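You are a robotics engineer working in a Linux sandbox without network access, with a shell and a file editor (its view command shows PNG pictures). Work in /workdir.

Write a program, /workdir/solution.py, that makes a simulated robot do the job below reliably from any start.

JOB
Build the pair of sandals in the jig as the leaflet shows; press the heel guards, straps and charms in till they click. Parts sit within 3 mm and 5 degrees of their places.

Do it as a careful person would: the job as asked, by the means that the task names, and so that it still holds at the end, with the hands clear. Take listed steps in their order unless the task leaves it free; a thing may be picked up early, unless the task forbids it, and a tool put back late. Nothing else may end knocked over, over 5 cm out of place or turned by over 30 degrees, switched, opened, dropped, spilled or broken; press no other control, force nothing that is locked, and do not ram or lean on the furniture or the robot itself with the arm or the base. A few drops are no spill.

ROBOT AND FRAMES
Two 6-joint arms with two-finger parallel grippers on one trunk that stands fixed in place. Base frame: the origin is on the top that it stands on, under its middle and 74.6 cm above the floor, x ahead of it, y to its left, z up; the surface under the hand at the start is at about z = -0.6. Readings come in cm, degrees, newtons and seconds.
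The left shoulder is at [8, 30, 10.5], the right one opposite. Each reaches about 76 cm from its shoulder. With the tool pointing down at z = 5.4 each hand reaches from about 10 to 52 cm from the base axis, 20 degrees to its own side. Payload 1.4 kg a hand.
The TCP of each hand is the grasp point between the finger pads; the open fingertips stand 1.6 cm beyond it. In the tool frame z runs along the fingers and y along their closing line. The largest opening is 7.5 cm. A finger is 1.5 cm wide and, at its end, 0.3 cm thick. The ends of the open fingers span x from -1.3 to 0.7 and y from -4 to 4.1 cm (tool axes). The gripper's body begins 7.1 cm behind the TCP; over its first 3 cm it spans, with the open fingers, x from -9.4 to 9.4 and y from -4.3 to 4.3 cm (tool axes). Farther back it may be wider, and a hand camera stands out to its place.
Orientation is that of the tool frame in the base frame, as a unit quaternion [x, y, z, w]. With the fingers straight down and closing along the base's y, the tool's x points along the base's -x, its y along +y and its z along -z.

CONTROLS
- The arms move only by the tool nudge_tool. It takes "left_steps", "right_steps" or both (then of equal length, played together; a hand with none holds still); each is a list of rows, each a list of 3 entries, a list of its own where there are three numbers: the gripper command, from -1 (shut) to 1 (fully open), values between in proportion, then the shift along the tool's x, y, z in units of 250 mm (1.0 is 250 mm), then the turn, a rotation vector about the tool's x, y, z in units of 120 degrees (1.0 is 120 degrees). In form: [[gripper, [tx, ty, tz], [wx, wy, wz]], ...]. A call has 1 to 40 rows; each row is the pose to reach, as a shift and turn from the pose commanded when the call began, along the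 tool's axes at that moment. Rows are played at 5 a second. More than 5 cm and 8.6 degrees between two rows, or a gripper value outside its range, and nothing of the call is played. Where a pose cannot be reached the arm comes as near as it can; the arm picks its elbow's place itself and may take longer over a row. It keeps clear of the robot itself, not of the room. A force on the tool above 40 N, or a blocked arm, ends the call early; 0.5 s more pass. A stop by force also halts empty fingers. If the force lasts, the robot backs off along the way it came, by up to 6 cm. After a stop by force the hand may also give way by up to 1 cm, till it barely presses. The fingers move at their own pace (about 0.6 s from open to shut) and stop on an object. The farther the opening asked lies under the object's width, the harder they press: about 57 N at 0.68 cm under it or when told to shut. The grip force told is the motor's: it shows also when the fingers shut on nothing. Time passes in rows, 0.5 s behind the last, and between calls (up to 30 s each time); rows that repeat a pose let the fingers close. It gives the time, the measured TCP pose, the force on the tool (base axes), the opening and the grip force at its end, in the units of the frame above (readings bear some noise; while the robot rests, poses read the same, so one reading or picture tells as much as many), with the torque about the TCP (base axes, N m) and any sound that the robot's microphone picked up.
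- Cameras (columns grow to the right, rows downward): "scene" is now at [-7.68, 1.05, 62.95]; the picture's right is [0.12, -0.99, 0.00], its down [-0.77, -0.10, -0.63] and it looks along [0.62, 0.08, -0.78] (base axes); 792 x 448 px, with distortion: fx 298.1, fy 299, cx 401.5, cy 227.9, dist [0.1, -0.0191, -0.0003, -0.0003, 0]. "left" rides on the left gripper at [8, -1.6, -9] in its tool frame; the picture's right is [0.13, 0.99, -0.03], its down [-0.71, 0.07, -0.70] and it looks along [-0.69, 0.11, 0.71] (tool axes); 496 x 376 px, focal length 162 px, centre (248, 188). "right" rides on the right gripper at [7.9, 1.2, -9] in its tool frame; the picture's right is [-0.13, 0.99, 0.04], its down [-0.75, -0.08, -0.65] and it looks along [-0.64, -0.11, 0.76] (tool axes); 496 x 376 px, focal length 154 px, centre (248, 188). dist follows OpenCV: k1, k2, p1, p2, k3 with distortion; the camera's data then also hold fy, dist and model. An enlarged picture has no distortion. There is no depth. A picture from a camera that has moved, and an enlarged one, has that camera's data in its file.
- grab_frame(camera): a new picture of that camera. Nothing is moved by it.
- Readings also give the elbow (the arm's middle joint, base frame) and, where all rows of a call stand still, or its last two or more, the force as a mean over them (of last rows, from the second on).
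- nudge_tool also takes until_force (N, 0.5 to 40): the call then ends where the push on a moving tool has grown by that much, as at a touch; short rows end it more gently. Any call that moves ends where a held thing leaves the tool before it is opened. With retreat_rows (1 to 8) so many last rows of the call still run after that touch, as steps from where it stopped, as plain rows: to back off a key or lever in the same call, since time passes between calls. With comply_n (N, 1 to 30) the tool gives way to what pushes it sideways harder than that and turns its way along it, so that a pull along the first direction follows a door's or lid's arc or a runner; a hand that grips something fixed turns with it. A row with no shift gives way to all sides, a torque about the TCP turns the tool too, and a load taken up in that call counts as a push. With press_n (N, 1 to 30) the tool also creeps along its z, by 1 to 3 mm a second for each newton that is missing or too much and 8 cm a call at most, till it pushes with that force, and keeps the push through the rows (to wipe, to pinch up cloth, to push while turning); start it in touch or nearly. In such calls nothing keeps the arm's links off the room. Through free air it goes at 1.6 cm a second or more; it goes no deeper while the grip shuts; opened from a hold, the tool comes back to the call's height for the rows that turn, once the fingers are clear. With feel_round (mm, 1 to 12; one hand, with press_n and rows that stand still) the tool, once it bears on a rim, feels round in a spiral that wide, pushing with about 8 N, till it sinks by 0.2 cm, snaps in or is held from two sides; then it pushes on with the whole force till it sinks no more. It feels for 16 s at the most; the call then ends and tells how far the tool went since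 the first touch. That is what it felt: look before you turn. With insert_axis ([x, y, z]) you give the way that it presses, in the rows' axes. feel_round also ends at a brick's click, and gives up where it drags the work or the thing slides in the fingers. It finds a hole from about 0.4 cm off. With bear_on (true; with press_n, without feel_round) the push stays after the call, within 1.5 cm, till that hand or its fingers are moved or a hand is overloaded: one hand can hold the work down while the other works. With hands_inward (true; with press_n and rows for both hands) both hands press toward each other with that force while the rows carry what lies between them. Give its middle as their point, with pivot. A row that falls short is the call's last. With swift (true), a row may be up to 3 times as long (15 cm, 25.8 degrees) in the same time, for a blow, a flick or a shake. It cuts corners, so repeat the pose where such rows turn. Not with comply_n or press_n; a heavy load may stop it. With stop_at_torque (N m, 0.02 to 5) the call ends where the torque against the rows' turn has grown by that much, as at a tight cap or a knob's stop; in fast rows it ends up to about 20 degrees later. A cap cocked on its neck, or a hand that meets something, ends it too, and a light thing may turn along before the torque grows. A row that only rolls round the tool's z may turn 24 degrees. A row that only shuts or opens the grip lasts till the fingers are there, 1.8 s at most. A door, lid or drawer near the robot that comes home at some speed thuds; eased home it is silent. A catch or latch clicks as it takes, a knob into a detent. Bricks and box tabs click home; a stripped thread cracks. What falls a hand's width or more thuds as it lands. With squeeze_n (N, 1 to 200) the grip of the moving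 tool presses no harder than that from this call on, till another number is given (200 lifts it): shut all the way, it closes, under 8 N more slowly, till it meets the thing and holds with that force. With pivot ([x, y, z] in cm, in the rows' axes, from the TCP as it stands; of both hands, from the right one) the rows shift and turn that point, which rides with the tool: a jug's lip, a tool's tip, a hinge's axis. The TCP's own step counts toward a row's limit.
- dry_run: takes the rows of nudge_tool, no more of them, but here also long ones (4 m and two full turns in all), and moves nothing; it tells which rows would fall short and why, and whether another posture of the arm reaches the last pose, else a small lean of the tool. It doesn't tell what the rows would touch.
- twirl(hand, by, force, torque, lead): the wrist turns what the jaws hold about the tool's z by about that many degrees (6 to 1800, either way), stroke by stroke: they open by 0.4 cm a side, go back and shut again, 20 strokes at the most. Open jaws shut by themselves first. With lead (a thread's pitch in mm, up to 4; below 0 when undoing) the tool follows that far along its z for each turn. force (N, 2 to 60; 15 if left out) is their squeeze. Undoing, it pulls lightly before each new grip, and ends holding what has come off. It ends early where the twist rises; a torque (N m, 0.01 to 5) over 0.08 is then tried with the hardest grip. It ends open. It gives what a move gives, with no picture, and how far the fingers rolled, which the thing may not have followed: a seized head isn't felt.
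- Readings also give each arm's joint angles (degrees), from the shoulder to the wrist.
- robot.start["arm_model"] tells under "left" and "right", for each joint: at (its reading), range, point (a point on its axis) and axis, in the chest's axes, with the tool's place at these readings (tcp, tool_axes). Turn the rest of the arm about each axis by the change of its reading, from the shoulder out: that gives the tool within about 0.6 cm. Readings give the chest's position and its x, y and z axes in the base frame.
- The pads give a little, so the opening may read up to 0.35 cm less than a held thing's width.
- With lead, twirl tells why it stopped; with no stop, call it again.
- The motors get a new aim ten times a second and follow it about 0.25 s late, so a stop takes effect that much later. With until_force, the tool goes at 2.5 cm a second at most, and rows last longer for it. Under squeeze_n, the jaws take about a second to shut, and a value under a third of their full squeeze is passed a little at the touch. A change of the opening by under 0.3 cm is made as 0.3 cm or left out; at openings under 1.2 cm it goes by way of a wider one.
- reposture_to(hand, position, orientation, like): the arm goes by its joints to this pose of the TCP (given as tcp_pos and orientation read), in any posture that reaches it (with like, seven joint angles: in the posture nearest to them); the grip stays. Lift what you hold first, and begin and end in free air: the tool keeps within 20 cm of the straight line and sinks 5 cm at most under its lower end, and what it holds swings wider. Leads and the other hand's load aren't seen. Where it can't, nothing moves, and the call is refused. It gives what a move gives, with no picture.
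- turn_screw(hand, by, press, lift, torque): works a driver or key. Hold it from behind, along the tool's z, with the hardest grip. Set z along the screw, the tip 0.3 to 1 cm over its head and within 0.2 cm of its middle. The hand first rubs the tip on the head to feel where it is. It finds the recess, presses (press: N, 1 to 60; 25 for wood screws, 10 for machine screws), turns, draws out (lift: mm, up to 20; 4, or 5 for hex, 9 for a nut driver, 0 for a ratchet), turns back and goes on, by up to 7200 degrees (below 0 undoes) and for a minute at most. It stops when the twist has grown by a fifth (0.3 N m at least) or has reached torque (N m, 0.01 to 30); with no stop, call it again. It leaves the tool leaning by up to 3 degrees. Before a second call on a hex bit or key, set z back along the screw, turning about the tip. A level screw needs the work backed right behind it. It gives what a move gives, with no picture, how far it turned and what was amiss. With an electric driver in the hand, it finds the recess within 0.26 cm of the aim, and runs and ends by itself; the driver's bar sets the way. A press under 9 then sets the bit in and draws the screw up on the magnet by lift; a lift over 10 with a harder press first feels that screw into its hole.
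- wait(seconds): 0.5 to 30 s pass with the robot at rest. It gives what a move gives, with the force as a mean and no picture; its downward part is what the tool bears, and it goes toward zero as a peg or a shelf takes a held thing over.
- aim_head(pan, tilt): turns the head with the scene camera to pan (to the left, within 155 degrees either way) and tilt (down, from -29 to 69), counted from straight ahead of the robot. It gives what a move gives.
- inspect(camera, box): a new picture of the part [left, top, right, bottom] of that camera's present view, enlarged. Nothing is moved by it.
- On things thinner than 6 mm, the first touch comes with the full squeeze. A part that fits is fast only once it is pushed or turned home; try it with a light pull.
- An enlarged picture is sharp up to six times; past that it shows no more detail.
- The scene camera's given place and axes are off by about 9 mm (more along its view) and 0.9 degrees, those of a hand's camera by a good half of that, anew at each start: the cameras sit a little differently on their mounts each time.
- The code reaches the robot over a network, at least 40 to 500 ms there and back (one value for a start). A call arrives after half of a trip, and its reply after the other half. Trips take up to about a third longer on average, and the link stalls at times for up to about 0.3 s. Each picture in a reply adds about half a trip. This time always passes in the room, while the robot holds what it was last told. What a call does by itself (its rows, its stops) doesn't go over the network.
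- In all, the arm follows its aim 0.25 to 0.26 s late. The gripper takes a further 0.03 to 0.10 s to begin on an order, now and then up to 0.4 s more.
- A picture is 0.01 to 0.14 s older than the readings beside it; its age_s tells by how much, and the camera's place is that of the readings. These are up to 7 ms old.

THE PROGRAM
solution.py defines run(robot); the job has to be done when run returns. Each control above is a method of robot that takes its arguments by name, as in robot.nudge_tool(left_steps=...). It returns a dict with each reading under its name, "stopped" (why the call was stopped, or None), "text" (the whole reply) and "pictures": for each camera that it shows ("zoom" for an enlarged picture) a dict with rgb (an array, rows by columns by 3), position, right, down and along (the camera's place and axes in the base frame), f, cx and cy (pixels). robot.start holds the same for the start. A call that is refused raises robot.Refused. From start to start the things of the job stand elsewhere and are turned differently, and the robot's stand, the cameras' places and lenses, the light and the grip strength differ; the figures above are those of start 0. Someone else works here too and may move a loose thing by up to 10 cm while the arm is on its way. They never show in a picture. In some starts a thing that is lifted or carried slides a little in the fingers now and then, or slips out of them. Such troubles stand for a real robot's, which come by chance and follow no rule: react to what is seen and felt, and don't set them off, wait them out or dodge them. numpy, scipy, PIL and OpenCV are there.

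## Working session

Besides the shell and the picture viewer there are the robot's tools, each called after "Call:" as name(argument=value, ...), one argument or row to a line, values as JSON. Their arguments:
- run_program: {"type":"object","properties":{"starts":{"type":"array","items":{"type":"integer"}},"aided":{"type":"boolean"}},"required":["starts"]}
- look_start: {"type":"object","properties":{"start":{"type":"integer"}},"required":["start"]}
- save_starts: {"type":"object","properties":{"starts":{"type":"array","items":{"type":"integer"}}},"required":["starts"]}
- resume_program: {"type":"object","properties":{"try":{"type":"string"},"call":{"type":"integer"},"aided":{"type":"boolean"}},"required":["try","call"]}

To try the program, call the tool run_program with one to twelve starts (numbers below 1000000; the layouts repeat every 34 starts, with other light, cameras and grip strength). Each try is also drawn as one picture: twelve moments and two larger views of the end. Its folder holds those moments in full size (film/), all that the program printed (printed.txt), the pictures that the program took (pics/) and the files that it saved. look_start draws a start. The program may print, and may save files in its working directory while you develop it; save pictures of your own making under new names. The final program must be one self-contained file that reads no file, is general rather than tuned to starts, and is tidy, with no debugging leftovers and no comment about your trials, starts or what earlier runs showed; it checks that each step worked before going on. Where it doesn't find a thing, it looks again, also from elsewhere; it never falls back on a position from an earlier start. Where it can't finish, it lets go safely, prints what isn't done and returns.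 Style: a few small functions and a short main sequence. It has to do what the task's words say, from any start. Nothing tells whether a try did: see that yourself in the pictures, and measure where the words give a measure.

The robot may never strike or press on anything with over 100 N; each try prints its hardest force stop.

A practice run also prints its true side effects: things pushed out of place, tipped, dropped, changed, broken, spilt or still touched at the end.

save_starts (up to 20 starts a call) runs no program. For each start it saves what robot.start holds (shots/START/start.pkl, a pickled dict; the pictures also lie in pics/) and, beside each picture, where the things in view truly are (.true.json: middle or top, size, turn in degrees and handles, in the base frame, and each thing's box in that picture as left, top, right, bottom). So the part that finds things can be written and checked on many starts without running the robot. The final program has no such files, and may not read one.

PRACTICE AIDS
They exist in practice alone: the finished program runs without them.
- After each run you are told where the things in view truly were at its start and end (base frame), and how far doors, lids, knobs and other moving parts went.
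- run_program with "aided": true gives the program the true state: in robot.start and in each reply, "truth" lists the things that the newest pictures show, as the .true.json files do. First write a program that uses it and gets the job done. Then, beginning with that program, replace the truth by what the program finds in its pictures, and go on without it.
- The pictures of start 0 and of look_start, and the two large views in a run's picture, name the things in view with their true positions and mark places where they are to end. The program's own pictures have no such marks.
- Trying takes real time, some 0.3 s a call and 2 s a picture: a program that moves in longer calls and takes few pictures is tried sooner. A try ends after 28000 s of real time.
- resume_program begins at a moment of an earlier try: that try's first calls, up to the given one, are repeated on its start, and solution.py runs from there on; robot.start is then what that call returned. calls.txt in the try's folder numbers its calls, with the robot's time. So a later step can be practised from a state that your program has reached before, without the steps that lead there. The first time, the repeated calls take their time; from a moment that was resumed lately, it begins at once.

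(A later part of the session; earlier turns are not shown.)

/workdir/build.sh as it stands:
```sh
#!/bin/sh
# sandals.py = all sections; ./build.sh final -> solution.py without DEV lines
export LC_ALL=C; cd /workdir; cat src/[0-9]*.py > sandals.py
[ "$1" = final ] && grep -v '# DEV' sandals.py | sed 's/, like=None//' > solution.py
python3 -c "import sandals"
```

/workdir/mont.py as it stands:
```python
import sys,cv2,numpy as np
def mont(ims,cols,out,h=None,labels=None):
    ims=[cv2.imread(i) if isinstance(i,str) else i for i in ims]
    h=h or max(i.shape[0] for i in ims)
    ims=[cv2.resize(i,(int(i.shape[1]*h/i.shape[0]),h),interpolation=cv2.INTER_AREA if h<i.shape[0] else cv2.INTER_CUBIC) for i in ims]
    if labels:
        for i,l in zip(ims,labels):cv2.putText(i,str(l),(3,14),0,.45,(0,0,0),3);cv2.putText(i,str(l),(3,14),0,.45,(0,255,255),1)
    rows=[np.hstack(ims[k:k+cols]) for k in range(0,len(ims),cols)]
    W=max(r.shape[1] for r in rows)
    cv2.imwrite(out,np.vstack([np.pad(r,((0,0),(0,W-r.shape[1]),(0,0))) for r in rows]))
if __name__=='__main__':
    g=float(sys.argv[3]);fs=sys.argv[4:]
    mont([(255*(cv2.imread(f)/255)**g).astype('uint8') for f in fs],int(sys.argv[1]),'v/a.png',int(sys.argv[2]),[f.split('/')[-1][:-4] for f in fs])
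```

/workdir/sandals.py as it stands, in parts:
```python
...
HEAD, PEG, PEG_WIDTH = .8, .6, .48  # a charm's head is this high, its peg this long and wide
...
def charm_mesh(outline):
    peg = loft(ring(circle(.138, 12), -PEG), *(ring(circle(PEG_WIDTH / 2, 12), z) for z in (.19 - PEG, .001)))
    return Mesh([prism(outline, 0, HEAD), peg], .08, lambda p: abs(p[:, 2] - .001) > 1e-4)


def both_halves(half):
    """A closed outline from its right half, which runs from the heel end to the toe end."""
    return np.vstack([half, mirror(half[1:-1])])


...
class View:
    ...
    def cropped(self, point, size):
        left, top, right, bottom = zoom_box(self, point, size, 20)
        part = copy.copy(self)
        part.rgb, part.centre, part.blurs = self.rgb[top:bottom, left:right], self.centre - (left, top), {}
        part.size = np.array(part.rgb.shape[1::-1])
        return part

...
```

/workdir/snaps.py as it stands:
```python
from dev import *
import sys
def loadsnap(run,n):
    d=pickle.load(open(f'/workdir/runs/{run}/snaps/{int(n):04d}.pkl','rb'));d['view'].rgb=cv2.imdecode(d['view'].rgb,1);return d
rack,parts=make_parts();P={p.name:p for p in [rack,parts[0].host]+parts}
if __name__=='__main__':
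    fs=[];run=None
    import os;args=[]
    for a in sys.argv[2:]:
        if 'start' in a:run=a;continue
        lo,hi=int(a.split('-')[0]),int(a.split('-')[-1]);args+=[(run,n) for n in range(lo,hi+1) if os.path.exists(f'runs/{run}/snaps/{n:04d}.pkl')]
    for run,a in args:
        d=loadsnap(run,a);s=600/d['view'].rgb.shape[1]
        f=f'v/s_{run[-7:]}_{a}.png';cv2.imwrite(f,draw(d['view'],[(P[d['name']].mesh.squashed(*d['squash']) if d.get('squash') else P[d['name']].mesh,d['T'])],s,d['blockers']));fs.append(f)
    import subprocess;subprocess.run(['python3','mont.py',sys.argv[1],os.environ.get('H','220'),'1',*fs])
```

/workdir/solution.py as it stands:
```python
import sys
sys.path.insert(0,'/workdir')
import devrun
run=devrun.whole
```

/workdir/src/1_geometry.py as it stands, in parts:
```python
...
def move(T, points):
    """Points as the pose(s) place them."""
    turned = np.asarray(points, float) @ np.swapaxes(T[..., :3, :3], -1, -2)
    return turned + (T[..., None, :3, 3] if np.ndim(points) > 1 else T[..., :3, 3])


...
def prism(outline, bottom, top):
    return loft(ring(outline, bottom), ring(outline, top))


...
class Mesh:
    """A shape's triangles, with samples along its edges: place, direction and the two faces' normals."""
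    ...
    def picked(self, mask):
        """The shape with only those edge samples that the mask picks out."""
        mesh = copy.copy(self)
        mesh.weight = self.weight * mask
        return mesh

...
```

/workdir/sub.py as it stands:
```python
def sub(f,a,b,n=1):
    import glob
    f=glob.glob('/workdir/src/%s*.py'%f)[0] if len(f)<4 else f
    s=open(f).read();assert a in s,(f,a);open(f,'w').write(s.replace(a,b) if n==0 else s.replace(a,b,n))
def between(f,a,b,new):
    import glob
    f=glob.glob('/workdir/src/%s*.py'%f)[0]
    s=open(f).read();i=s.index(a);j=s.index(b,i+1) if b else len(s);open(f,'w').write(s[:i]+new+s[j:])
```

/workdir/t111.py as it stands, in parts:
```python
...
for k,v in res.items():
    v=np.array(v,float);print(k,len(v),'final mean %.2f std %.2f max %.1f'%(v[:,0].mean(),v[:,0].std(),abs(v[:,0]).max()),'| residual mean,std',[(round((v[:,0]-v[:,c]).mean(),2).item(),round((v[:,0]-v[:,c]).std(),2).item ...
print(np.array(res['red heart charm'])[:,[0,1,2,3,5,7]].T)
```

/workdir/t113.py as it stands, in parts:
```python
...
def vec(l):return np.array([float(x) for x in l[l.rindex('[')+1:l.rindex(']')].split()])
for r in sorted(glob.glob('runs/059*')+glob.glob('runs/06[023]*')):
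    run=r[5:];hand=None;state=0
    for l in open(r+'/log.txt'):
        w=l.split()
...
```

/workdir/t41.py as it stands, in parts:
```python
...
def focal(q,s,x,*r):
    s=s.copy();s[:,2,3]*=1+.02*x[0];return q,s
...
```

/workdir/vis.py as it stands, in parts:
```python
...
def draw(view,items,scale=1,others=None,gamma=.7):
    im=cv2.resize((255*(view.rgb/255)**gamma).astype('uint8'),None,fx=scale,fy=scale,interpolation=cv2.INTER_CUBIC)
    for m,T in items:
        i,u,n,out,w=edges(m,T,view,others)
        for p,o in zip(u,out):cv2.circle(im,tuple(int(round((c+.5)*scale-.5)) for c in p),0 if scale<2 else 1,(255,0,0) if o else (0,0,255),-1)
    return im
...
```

```bash
cd /workdir; cat src/3_*.py
```

```text
# ------------------------------------------------------------------ fitting shapes to pictures

def camera_pose(picture):
    u, _, v = np.linalg.svd(np.array([picture['right'], picture['down'], picture['along']], float).T)
    return pose(picture['position'], u @ v)


class View:
    """A picture with the pose of its camera, and how light grey looks to that camera."""

    def __init__(self, picture, T, white=np.full(3, 150.)):
        self.rgb, self.T, self.white, self.blurs = picture['rgb'], T, white, {}
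        self.focal = np.array([picture['f'], picture.get('fy') or picture['f']])
        self.centre = np.array([picture['cx'], picture['cy']]) - .5
        self.lens = np.zeros(2) if picture.get('dist') is None else picture['dist'][:2]
        self.size = np.array(self.rgb.shape[1::-1])

    def pixels(self, seen):
        """Pixels of points that are given in the camera's frame."""
        ray = seen[..., :2] / np.maximum(seen[..., 2:], 1e-3)
        if any(self.lens):
            r2 = np.minimum((ray * ray).sum(-1, keepdims=True), 3)
            ray = ray * (1 + self.lens[0] * r2 + self.lens[1] * r2 * r2)
        return ray * self.focal + self.centre

    def project(self, points):
        return self.pixels(move(inv(self.T), points))

    def shows(self, pixels, border=0):
        return ((pixels >= border) & (pixels <= self.size - 1 - border)).all(-1)

    def cropped(self, point, size):
        left, top, right, bottom = zoom_box(self, point, size, 20)
        part = copy.copy(self)
        part.rgb, part.centre, part.blurs = self.rgb[top:bottom, left:right], self.centre - (left, top), {}
        part.size = np.array(part.rgb.shape[1::-1])
        return part

    def blurred(self, scale):
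        if scale not in self.blurs:
            self.blurs[scale] = cv2.GaussianBlur(self.rgb.astype('f'), (0, 0), .7 * scale)
        return self.blurs[scale]


def zoom_box(view, point, size, least):
    """The pixels that hold the ball of this size around the point."""
    seen = move(inv(view.T), point)
    half = np.maximum(least, view.focal[0] * size / 2 * np.hypot(seen[:2], seen[2]) / max(seen[2], 3) ** 2)
    half = np.minimum(half, view.size / 2)
    middle = np.clip(view.project(point), half, view.size - half)
    return np.r_[middle - half, middle + half].round().astype(int).tolist()


def hidden(points, triangles):
    """Which points lie behind the back faces among the triangles, seen from the origin."""
    volume = np.linalg.det(triangles)
    triangles, volume = triangles[volume > 1e-9], volume[volume > 1e-9].astype('f')
    a, b, c = (points.astype('f') @ np.cross(triangles[:, i - 1], triangles[:, i]).T.astype('f') for i in range(3))
    nearer = (1 - .04 / norm(points, axis=1)).astype('f')[:, None]
    return ((a >= 0) & (b >= 0) & (c >= 0) & ((a + b + c) * nearer > volume)).any(1)


Edges = namedtuple('Edges', 'index pixels normals outline weight')


def edges(mesh, T, view, blockers=None):
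    """The edge samples in sight; on the outline, their normals point outward."""
    C = inv(view.T) @ T
    sight = unit(inv(C)[:3, 3] - mesh.points)
    front1, front2 = (mesh.face1 * sight).sum(1), (mesh.face2 * sight).sum(1)
    outline = (front1 * front2 < 0) & mesh.convex
    crease = mesh.sharp & (front1 > .05) & (front2 > .05)
    seen = move(C, mesh.points)
    pixels = view.pixels(seen)
    i = np.flatnonzero((outline | crease) & (mesh.weight > 0) & (seen[:, 2] > 2) & view.shows(pixels, 3))
    triangles = move(C, mesh.tri)
    if blockers is not None:
        triangles = np.r_[triangles, move(inv(view.T), blockers)]
    i = i[~hidden(seen[i], triangles)]
    along = view.pixels(seen[i] + .01 * mesh.along[i] @ C[:3, :3].T) - pixels[i]
    length = np.minimum(1, 100 * norm(along, axis=1) * seen[i, 2] / view.focal[0])
    normals = unit(along)[:, ::-1] * (-1, 1) * np.where(front1[i] > 0, 1, -1)[:, None]
    return Edges(i, pixels[i], normals, outline[i], length * mesh.weight[i])


def scan(view, found, scale):
    """Offsets (pixels) and strengths of the picture's edges across each sample."""
    steps = np.arange(-9, 10) * scale
    across, along = found.normals[:, None, None], found.normals[:, None, None, ::-1] * (1, -1)
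    grid = found.pixels[:, None, None] + across * steps[:, None, None] + along * scale * np.linspace([-3], [3], 5)
    colours = cv2.remap(view.blurred(scale), grid.astype('f').reshape(len(grid), -1, 2), None, cv2.INTER_LINEAR,
                        borderMode=cv2.BORDER_REPLICATE).reshape(len(grid), -1, 5, 3).mean(2)
    change = colours[:, 2:] - colours[:, :-2]
    contrast = np.sqrt((change.mean(2) ** 2 + 3 * change.var(2)) / (colours[:, 1:-1].mean(2) + 15))
    a, b, c = contrast[:, :-2], contrast[:, 1:-1], contrast[:, 2:]
    peak = (b > a) & (b >= c)
    offsets = steps[2:-2] + scale * peak * (c - a) / np.maximum(2 * (2 * b - a - c), 1e-6)
    return offsets, peak * b * b / (b * b + .08 + .3 / scale ** 2)


def match_edges(mesh, T, view, found, offsets, strengths, width):
    """For each sample: how its pixel follows the pose, the miss to its likeliest edge, and that edge's worth."""
    points = move(T, mesh.points[found.index])
    seen = move(inv(view.T), points)
    pixels, normals = view.pixels(seen), found.normals
    misses = offsets - ((pixels - found.pixels) * normals).sum(1)[:, None]
    worths = strengths * np.exp(-.5 * (misses / width) ** 2)
    best = np.arange(len(points)), worths.argmax(1)
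    slope = np.c_[normals * view.focal, -(normals * (pixels - view.centre)).sum(1)] / seen[:, 2:] @ view.T[:3, :3].T
    slopes = np.c_[slope, np.radians(np.cross(points - T[:3, 3], slope))]
    return np.c_[slopes, misses[best], worths[best], found.weight]


def fit(mesh, guess, views, spread, blockers=None, scales=(4, 2, 1, 1), axes=np.eye(3), start=None):
    """The pose near the guess at which the shape's edges lie on those in the views, and the share that do."""
    T = guess if start is None else start
    prior = np.kron(np.eye(2), axes.T) / np.array(spread)[:, None]
    prior = prior.T @ prior
    for scale in scales:
        scans = [(view, edges(mesh, T, view, blockers)) for view in views]
        scans = [(view, found, *scan(view, found, scale)) for view, found in scans if len(found.index) > 5]
        if not scans:
            return T, 0.
        for width in scale * np.array([3, 2.2, 1.6, 1.2, .9, .7]):
            rows = np.vstack([match_edges(mesh, T, *s, width) for s in scans])
            slopes, (miss, worth, weight) = rows[:, :6], rows[:, 6:].T
            trusted = slopes.T * weight * worth / (worth + .15) / (4 * width * width)
            T = nudged(T, np.linalg.solve(prior + trusted @ slopes, trusted @ miss - prior @ gap(guess, T)))
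    return T, weight @ worth / weight.sum()


def support(mesh, T, view, blockers, scale):
    """The length of a shape's edges that the view shows, less some of that which it should show but does not."""
    found = edges(mesh, T, view, blockers)
    if not len(found.index):
        return 0.
    *_, worth, weight = match_edges(mesh, T, view, found, *scan(view, found, scale), 1.2 * scale).T
    return mesh.step * weight @ (worth - .4)


def edge_field(image):
    """Each pixel's edge strength (0 to 1) and the doubled angle of its gradient, as a complex number."""
    image = image.astype('f')
    grey = image.mean(2, keepdims=True)
    image = grey + 1.7 * (image - grey)
    slope = (cv2.Sobel(image, -1, 1, 0) + 1j * cv2.Sobel(image, -1, 0, 1)) / 4
    field = (slope * slope).mean(2) / (grey[..., 0] + 15)
    return field / (abs(field) + 1)


# Hue (degrees), its tolerance and the range of saturation, after white balance
COLOURS = {'blue': (-153, 20, .3, 9), 'pink': (-15, 16, .25, .8), 'cream': (53, 14, .27, .62),
           'orange': (32, 13, .5, 9), 'teal': (178, 18, .3, 9), 'yellow': (53, 12, .58, 9),
           'green': (105, 28, .3, 9), 'red': (4, 19, .5, 9), 'purple': (-88, 25, .22, 9),
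           'white': (0, 999, -1, .09), 'dark': (0, 999, -1, .25)}


def chroma(balanced):
    """Colour as a complex number: its angle is the hue, its length the saturation."""
    red, green, blue = np.moveaxis(np.log(balanced + .03), -1, 0)
    return red - (green + blue) / 2 + .866j * (green - blue)


def tint(balanced, colour):
    """How much each pixel looks like this colour, from 0 to 1."""
    hue, tolerance, least, most = COLOURS[colour]
    c = chroma(balanced)
    off = np.degrees(np.angle(c * np.exp(-1j * np.radians(hue)).astype('F')))
    inside = np.minimum(abs(c) - least, most - abs(c)) / .1 + .5
    level = balanced.max(-1)
    bright = {'white': level - .45, 'dark': np.minimum(.62 - level, 9 * level)}.get(colour, level - .08) / .15
    return (np.exp(-(off / tolerance) ** 4) * inside.clip(0, 1) * bright.clip(0, 1)).astype('f')


def evidence(image, white, colour, border):
    """Maps of how well an outline (16 directions) or a crease (8) would lie on each pixel."""
    image = cv2.GaussianBlur(image.astype('f'), (0, 0), .6)
    field, shade = edge_field(image), tint(image / white.astype('f'), colour)
    ways = np.exp(2j * np.pi * np.arange(16) / 16).astype('F')
    creases = [abs(field) * ((field / (abs(field) + 1e-6) / way ** 2).real.clip(0, 1)) ** 2 for way in ways[:8]]
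    outlines = []
    for k, way in enumerate(ways):
        inside, outside = (ndimage.shift(shade, (step * way.imag, step * way.real), order=1) for step in (1.8, -1.8))
        colour_ends = np.maximum(inside * (1 - outside), .6 * (colour == 'white') * creases[k % 8])
        outlines.append(creases[k % 8] + colour_ends - .6)
    maps = [cv2.GaussianBlur(m.astype('f'), (0, 0), .8) for m in outlines + [.6 * (c - .2) for c in creases]]
    return np.pad(maps, ((0, 0), (border, border), (border, border)))


def search(mesh, poses, view, reach, colour, blockers=None, detail=50):
    """Slides each pose across the view, by up to `reach` cm, to where it matches best: scores and poses."""
    depth = move(inv(view.T), move(poses[0], mesh.middle))[2]
    scale = min(1., detail * depth / (mesh.size * view.focal[0]))
    per_cm = scale * view.focal[0] / depth
    r = int(reach * per_cm) + 1
    small = cv2.resize(view.rgb, None, fx=scale, fy=scale, interpolation=cv2.INTER_AREA)
    maps = evidence(small, view.white, colour, r + 1)
    windows = np.lib.stride_tricks.sliding_window_view(maps, (2 * r + 1,) * 2, (1, 2))
    scores, slid = [], []
    for T in poses:
        found = edges(mesh, T, view, blockers)
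        x, y = ((found.pixels + .5) * scale + .5).round().astype(int).T
        way = np.round(np.arctan2(*found.normals.T[::-1]) * 8 / np.pi).astype(int)
        rays = np.c_[(found.pixels + 2 * found.normals / scale - view.centre) / view.focal, np.ones(len(x))]
        rim = found.outline & ~hidden(999 * rays, move(inv(view.T) @ T, mesh.tri))
        total = np.tensordot(found.weight.astype('f'), windows[np.where(rim, way % 16, 16 + way % 8), y, x], 1)
        dy, dx = np.unravel_index(total.argmax(), total.shape)
        scores.append(total.max() * mesh.step / (3 * mesh.size))
        slid.append(pose(view.T[:3, :2] @ (dx - r, dy - r) / per_cm) @ T)
    return np.array(scores), np.array(slid)


def shows_colour(part, T, view):
    """Whether the view shows the part's colour where the part would be."""
    inside = move(T, .7 * part.mesh.tri.mean(1) + .3 * part.mesh.centre_of_mass)
    x, y = view.project(inside).round().clip(0, view.size - 1).astype(int).T
    colours = view.rgb[y, x] / view.white
    return np.median(abs(chroma(colours))) < .35 if part.colour == 'white' else tint(colours, part.colour).mean() > .15


def best_pose(part, poses, view, reach, spread, tries=4, blockers=None):
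    """The best fit among the poses that match best when slid across the view: its score, pose and share of edges."""
    scores, slid = search(part.mesh, poses, view, reach, part.colour, blockers)
    pixel = part.mesh.size * view.focal[0] / norm(slid[0, :3, 3] - view.T[:3, 3]) / 50
    scales = np.maximum(1, np.array([1.5, 1, .6, .3]) * pixel)
    fits = [fit(part.mesh, slid[i], [view], spread, blockers, scales) for i in np.argsort(-scores)[:tries]]
    fitted = np.array([T for T, _ in fits])
    scores = (search(part.mesh, fitted, view, 0, part.colour, blockers)[0] + [share for _, share in fits]) / 2
    scores *= [part.kind != 'charm' or shows_colour(part, T, view) for T in fitted]
    return scores.max(), *fits[scores.argmax()]
```

```bash
cd /workdir; H=380 python3 snaps.py 4 063_start521 1217 1229 1233 063_start512 1166 063_start542 1275 1279 063_start519 1138 1142
```

```text
(no output)
```

View /workdir/v/a.png

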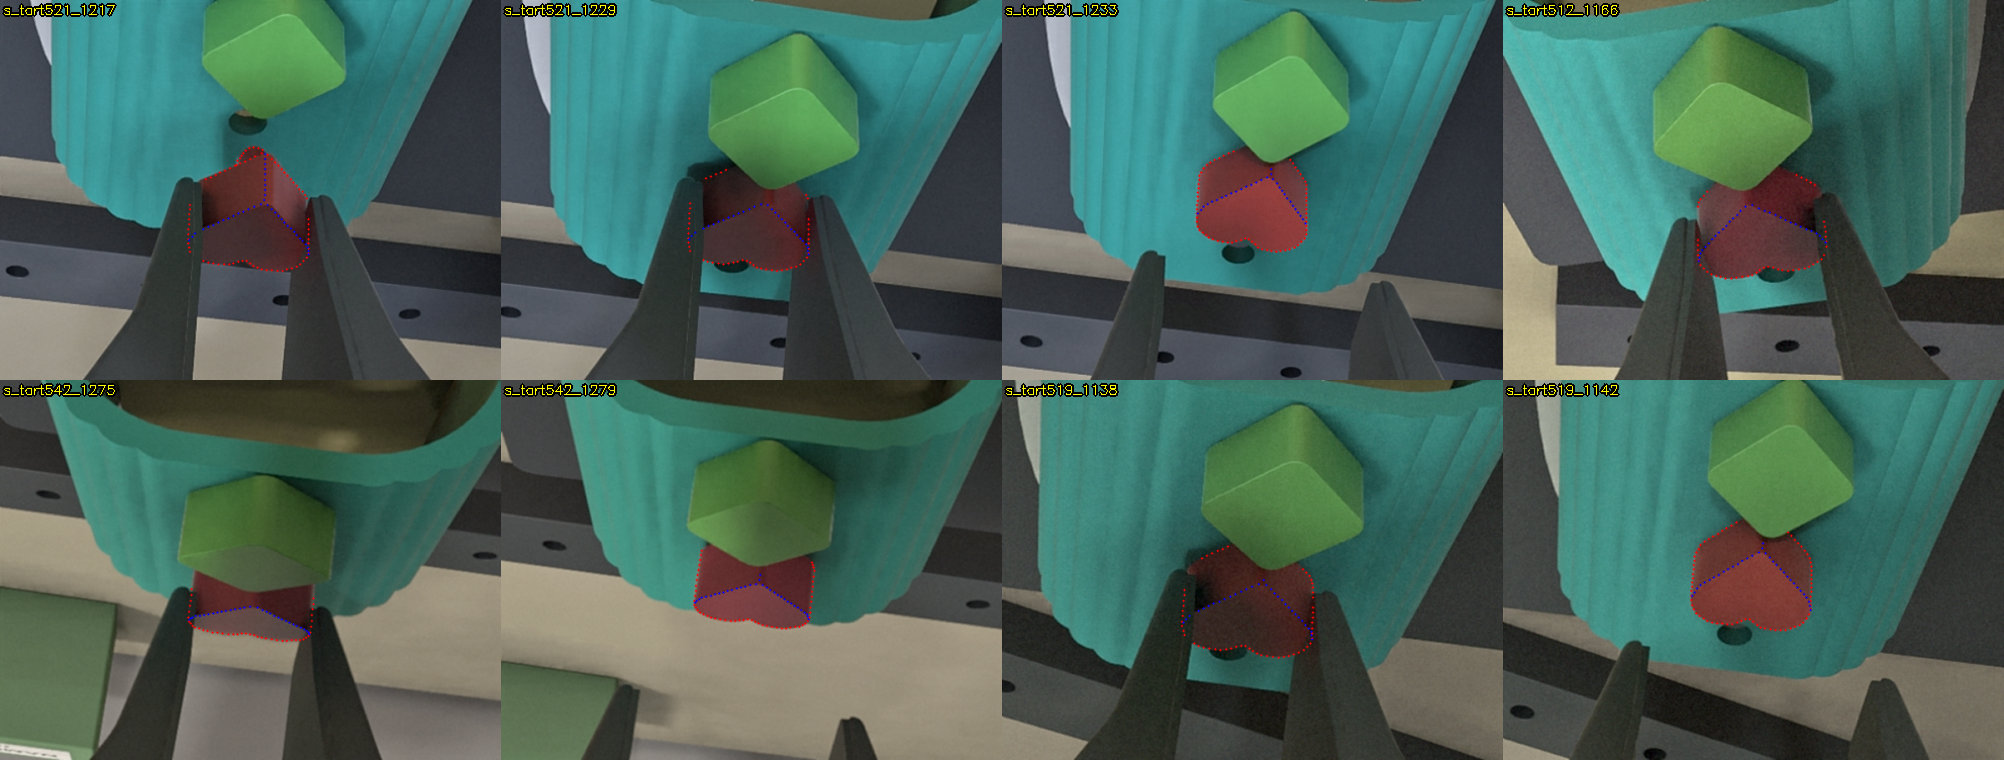

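```bash
cd /workdir; cat > t115.py <<'E'
from snaps import *
ims=[]
for run,n in (('063_start521',1217),('063_start521',1229),('063_start521',1233),('063_start519',1125)):
    d=loadsnap(run,n);v=d['view'].cropped(move(d['T'],P[d['name']].mesh.middle),2.6);s=480/v.rgb.shape[1]
    a=cv2.resize(v.rgb[...,::-1],None,fx=s,fy=s,interpolation=cv2.INTER_CUBIC);a=(255*(a/255)**.6).astype('uint8')
    b=draw(v,[(P[d['name']].mesh,d['T'])],s,d['blockers'])
    ims.append(np.vstack([cv2.resize(a,(480,440)),cv2.resize(b,(480,440))]));print(v.rgb.shape)
cv2.imwrite('v/a.png',np.hstack(ims))
E
python3 t115.py
```

```text
(195, 192, 3)
(195, 193, 3)
(184, 177, 3)
(209, 207, 3)
```

View /workdir/v/a.png

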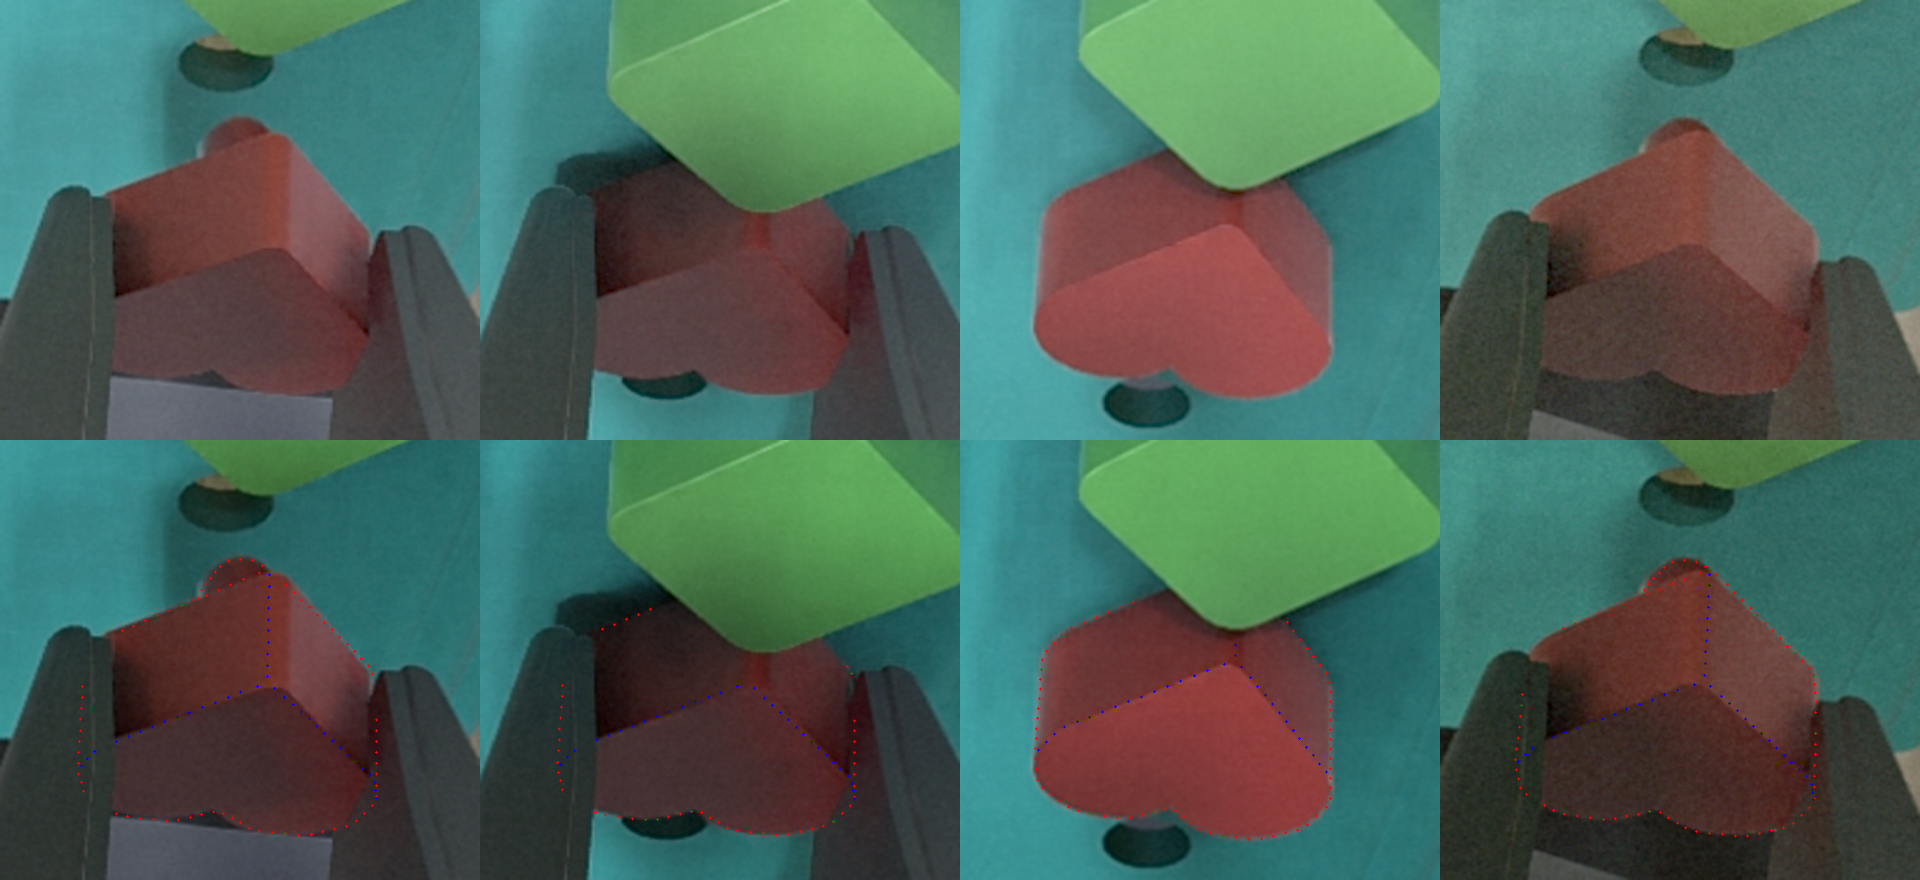

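```bash
cd /workdir; sed -n '/^class Mesh/,$p' src/1_g*.py; cat > t116.py <<'E'
"""in-hand yaw vs. yaw seen after seating, for variants of the charm models"""
import sys,glob,re,os,collections
from snaps import *
res=collections.defaultdict(list)
def soft(mesh):
    M=copy.copy(mesh);M.sharp=mesh.sharp&~(mesh.convex&(abs(mesh.along[:,2])>.9));return M
def variants(name):
    m=P[name].mesh;v=[m,soft(m)]
    if 'heart' in name:
        v.append(soft(charm_mesh(both_halves(np.array([(0,-.73),(.05,-.72),(.086,-.69),(.742,.021),(.819,.256),(.745,.524),(.52,.7),(.226,.703),(0,.531)])))))
    return v
V={n:variants(n) for n in P if 'charm' in n}
def again(d,M,spread,axes):
    per=d['view'].focal[0]/norm(d['T'][:3,3]-d['view'].T[:3,3])
    scales=np.geomspace(max(3,per*.05),max(1,per*.035),4)[[0,1,2,3,3]]
    T,s=fit(M,d['T'],[d['view']],spread,d['blockers'],scales,axes);return gap(d['T'],T)[5],s
def vec(l):return np.array([float(x) for x in l[l.rindex('[')+1:l.rindex(']')].split()])
for r in sorted(glob.glob('runs/059*')+glob.glob('runs/06[023]*')):
    run=r[5:];hand=None;state=0
    for l in open(r+'/log.txt'):
        w=l.split()
        if len(w)<4:continue
        if w[2]=='direct' and 'charm' in l and 'ball' not in l:state=1;hand=None;name=' '.join(w[3:6]);last=None;used=None
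        elif w[2] in('aside','=='):state=0
        elif state and w[2]=='depth':used=hand
        elif state and w[2]=='refit' and name in l:
            hand=int(w[0]);last=vec(l)[5] if float(w[6])>.6 else None
        elif state and w[2]=='misfit':
            state=0
            if used and last is not None and 'True' in l:
                d,e=loadsnap(run,used),loadsnap(run,hand);out=[]
                for M in V[name]:
                    y=move(inv(d['tool'])@d['T'],M.points)[:,1]
                    a,s=again(d,M.picked((y>y.min()+.15)&(y<y.max()-.15)),(.15,.06,.15,2,4,4),d['tool'][:3,:3])
                    b,t=again(e,M,(.15,.15,.2,5,5,6),np.eye(3));out.append((last+b,a,s,t))
                res[name].append(out)
np.set_printoptions(precision=2,suppress=True,linewidth=200)
for k,v in res.items():
    v=np.array(v,float);r=v[...,0]-v[...,1]
    print(k,len(v),'residual mean',r.mean(0),'std',r.std(0),'max',abs(r-r.mean(0)).max(0),'share',v[...,2].mean(0),v[...,3].mean(0))
E
OPENBLAS_NUM_THREADS=1 python3 t116.py
```

```text
class Mesh:
    """A shape's triangles, with samples along its edges: place, direction and the two faces' normals."""

    def __init__(self, solids, step, shown=None, floors=(), like=None):
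        self.tri, self.step, self.floors = np.concatenate(solids), step, floors
        normals = unit(np.cross(self.tri[:, 1] - self.tri[:, 0], self.tri[:, 2] - self.tri[:, 0]))
        a, b = self.tri.reshape(-1, 3), np.roll(self.tri, -1, 1).reshape(-1, 3)
        index = {(tuple(p), tuple(q)): i for i, (p, q) in enumerate(zip(a.round(5), b.round(5)))}
        pairs = np.array([(i, index[q, p]) for (p, q), i in index.items() if index.get((q, p), -1) > i])
        pairs = pairs[(normals[pairs[:, 0] // 3] * normals[pairs[:, 1] // 3]).sum(1) < .9999]
        self.pair = pairs = like.pair if like else pairs  # DEV
        start, span = a[pairs[:, 0]], (b - a)[pairs[:, 0]]
        counts = np.maximum(1, np.round(norm(span, axis=1) / step)).astype(int)
        self.count = counts = like.count if like else counts  # DEV
        i = np.repeat(np.arange(len(pairs)), counts)
        self.points = start[i] + span[i] * np.concatenate([(np.arange(n) + .5) / n for n in counts])[:, None]
        self.along, self.face1, self.face2 = unit(span)[i], normals[pairs[i, 0] // 3], normals[pairs[i, 1] // 3]
        self.weight = np.minimum(1, (norm(span, axis=1) / counts)[i] / step) * (shown(self.points) if shown else 1)
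        self.sharp = (self.face1 * self.face2).sum(1) < .72
        self.convex = (np.cross(self.face1, self.face2) * self.along).sum(1) > 0
        corners = np.unique(a.round(4), axis=0)
        self.hull = corners[ConvexHull(corners).vertices]
        self.middle = (corners.min(0) + corners.max(0)) / 2
        self.centre_of_mass = np.average(self.tri.sum(1) / 4, 0, np.linalg.det(self.tri))
        self.size = 2 * norm(corners - self.middle, axis=1).max()

    def picked(self, mask):
        """The shape with only those edge samples that the mask picks out."""
        mesh = copy.copy(self)
        mesh.weight = self.weight * mask
        return mesh

    def squashed(self, grasp, share):
        """The shape as it looks when the fingers press it to this share of its width."""
        mesh, axis = copy.copy(self), grasp[:3, 1]
        mesh.points, mesh.tri = (p + (share - 1) * ((p - grasp[:3, 3]) @ axis)[..., None] * axis
                                 for p in (self.points, self.tri))
        return mesh
white cloud charm 41 residual mean [-0.73 -0.73] std [1.94 1.94] max [9.95 9.95] share [0.8 0.8] [0.85 0.85]
yellow star charm 34 residual mean [0.35 0.13] std [1.17 0.66] max [3.3 1.5] share [0.76 0.83] [0.79 0.83]
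green diamond charm 40 residual mean [0.91 0.73] std [1.42 1.27] max [3.31 3.17] share [0.94 0.94] [0.81 0.88]
red heart charm 35 residual mean [1.33 0.18 0.23] std [2.03 0.96 1.  ] max [6.21 2.51 2.65] share [0.8  0.87 0.87] [0.94 0.95 0.95]
purple flower charm 35 residual mean [0.29 0.29] std [1.56 1.56] max [4.28 4.28] share [0.81 0.81] [0.88 0.88]
```

```bash
cd /workdir; python3 - <<'E'
from sub import *
sub('2_',"""    return Mesh([prism(outline, 0, HEAD), peg], .08, lambda p: abs(p[:, 2] - .001) > 1e-4)
""","""    mesh = Mesh([prism(outline, 0, HEAD), peg], .08, lambda p: abs(p[:, 2] - .001) > 1e-4)
    mesh.sharp &= ~mesh.convex | (abs(mesh.along[:, 2]) < .9)  # the head's corners are rounded
    return mesh
""")
E
./build.sh; for r in 535 528; do W=150 ./L 063_start$r "SLANT\|travelled" | grep -B3 "yaw entered\|yaw seated" | grep "refit.*\(flower\|diamond\|cloud\)"; done; sed -n '/^def rounded/,/^def /p;/^def smooth/,/^def /p' src/1_g*.py
```

```text
888 refit white cloud .9 [. -. -.01 .04 .36 -.02]
896 refit white cloud .92 [. -.01 . -.94 .54 -.92]
1003 refit green diamond .96 [-. -.01 -.01 .51 .39 -.02]
1010 refit green diamond .89 [.07 -.04 -.16 .33 -.16 1.11]
1083 refit purple flower .91 [.01 -. -. .32 .18 .69]
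1090 refit purple flower .84 [.02 -.02 .12 .21 .94 3.02]
1042 refit white cloud .75 [-.01 -.01 -.01 -.61 1.62 -1.2]
1050 refit white cloud .88 [-.02 . .03 -.54 .71 -1.31]
1182 refit green diamond .96 [.01 . -.01 -.28 .55 -.03]
1189 refit green diamond .75 [.05 .08 -.08 .26 .76 3.06]
1278 refit purple flower .71 [-. -. .02 1.5 .26 -.23]
1285 refit purple flower .77 [. -.03 .02 .36 1.21 -1.62]
def rounded(width, length, radius, count=4):
    corners = np.array([(1, 1), (-1, 1), (-1, -1), (1, -1)]) * (width / 2 - radius, length / 2 - radius)
    return np.vstack([arc(radius, 90 * k, 90 * k + 90, count, c) for k, c in enumerate(corners)])


def smooth(outline, count):
def smooth(outline, count):
    closed = np.vstack([outline, outline[:1]])
    spline = CubicSpline(np.arange(len(closed)), closed, bc_type='periodic')
    return spline(np.arange(count) * len(outline) / count)


def grow(outline, by):
```

```bash
cd /workdir; cat > t115.py <<'E'
from snaps import *
ims=[];run=None
for a in sys.argv[1:]:
    if 'start' in a:run=a;continue
    d=loadsnap(run,a);v=d['view'].cropped(move(d['T'],P[d['name']].mesh.middle),2.4);s=330/v.rgb.shape[1]
    a=cv2.resize(v.rgb[...,::-1],None,fx=s,fy=s,interpolation=cv2.INTER_CUBIC);a=(255*(a/255)**.7).astype('uint8')
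    b=draw(v,[(P[d['name']].mesh,d['T'])],s,d['blockers'])
    ims.append(np.vstack([cv2.resize(a,(330,330)),cv2.resize(b,(330,330))]))
cv2.imwrite('v/a.png',np.hstack(ims))
E
python3 t115.py 063_start535 1083 1090 063_start528 1182 1189 1278 1042
```

```text
(no output)
```

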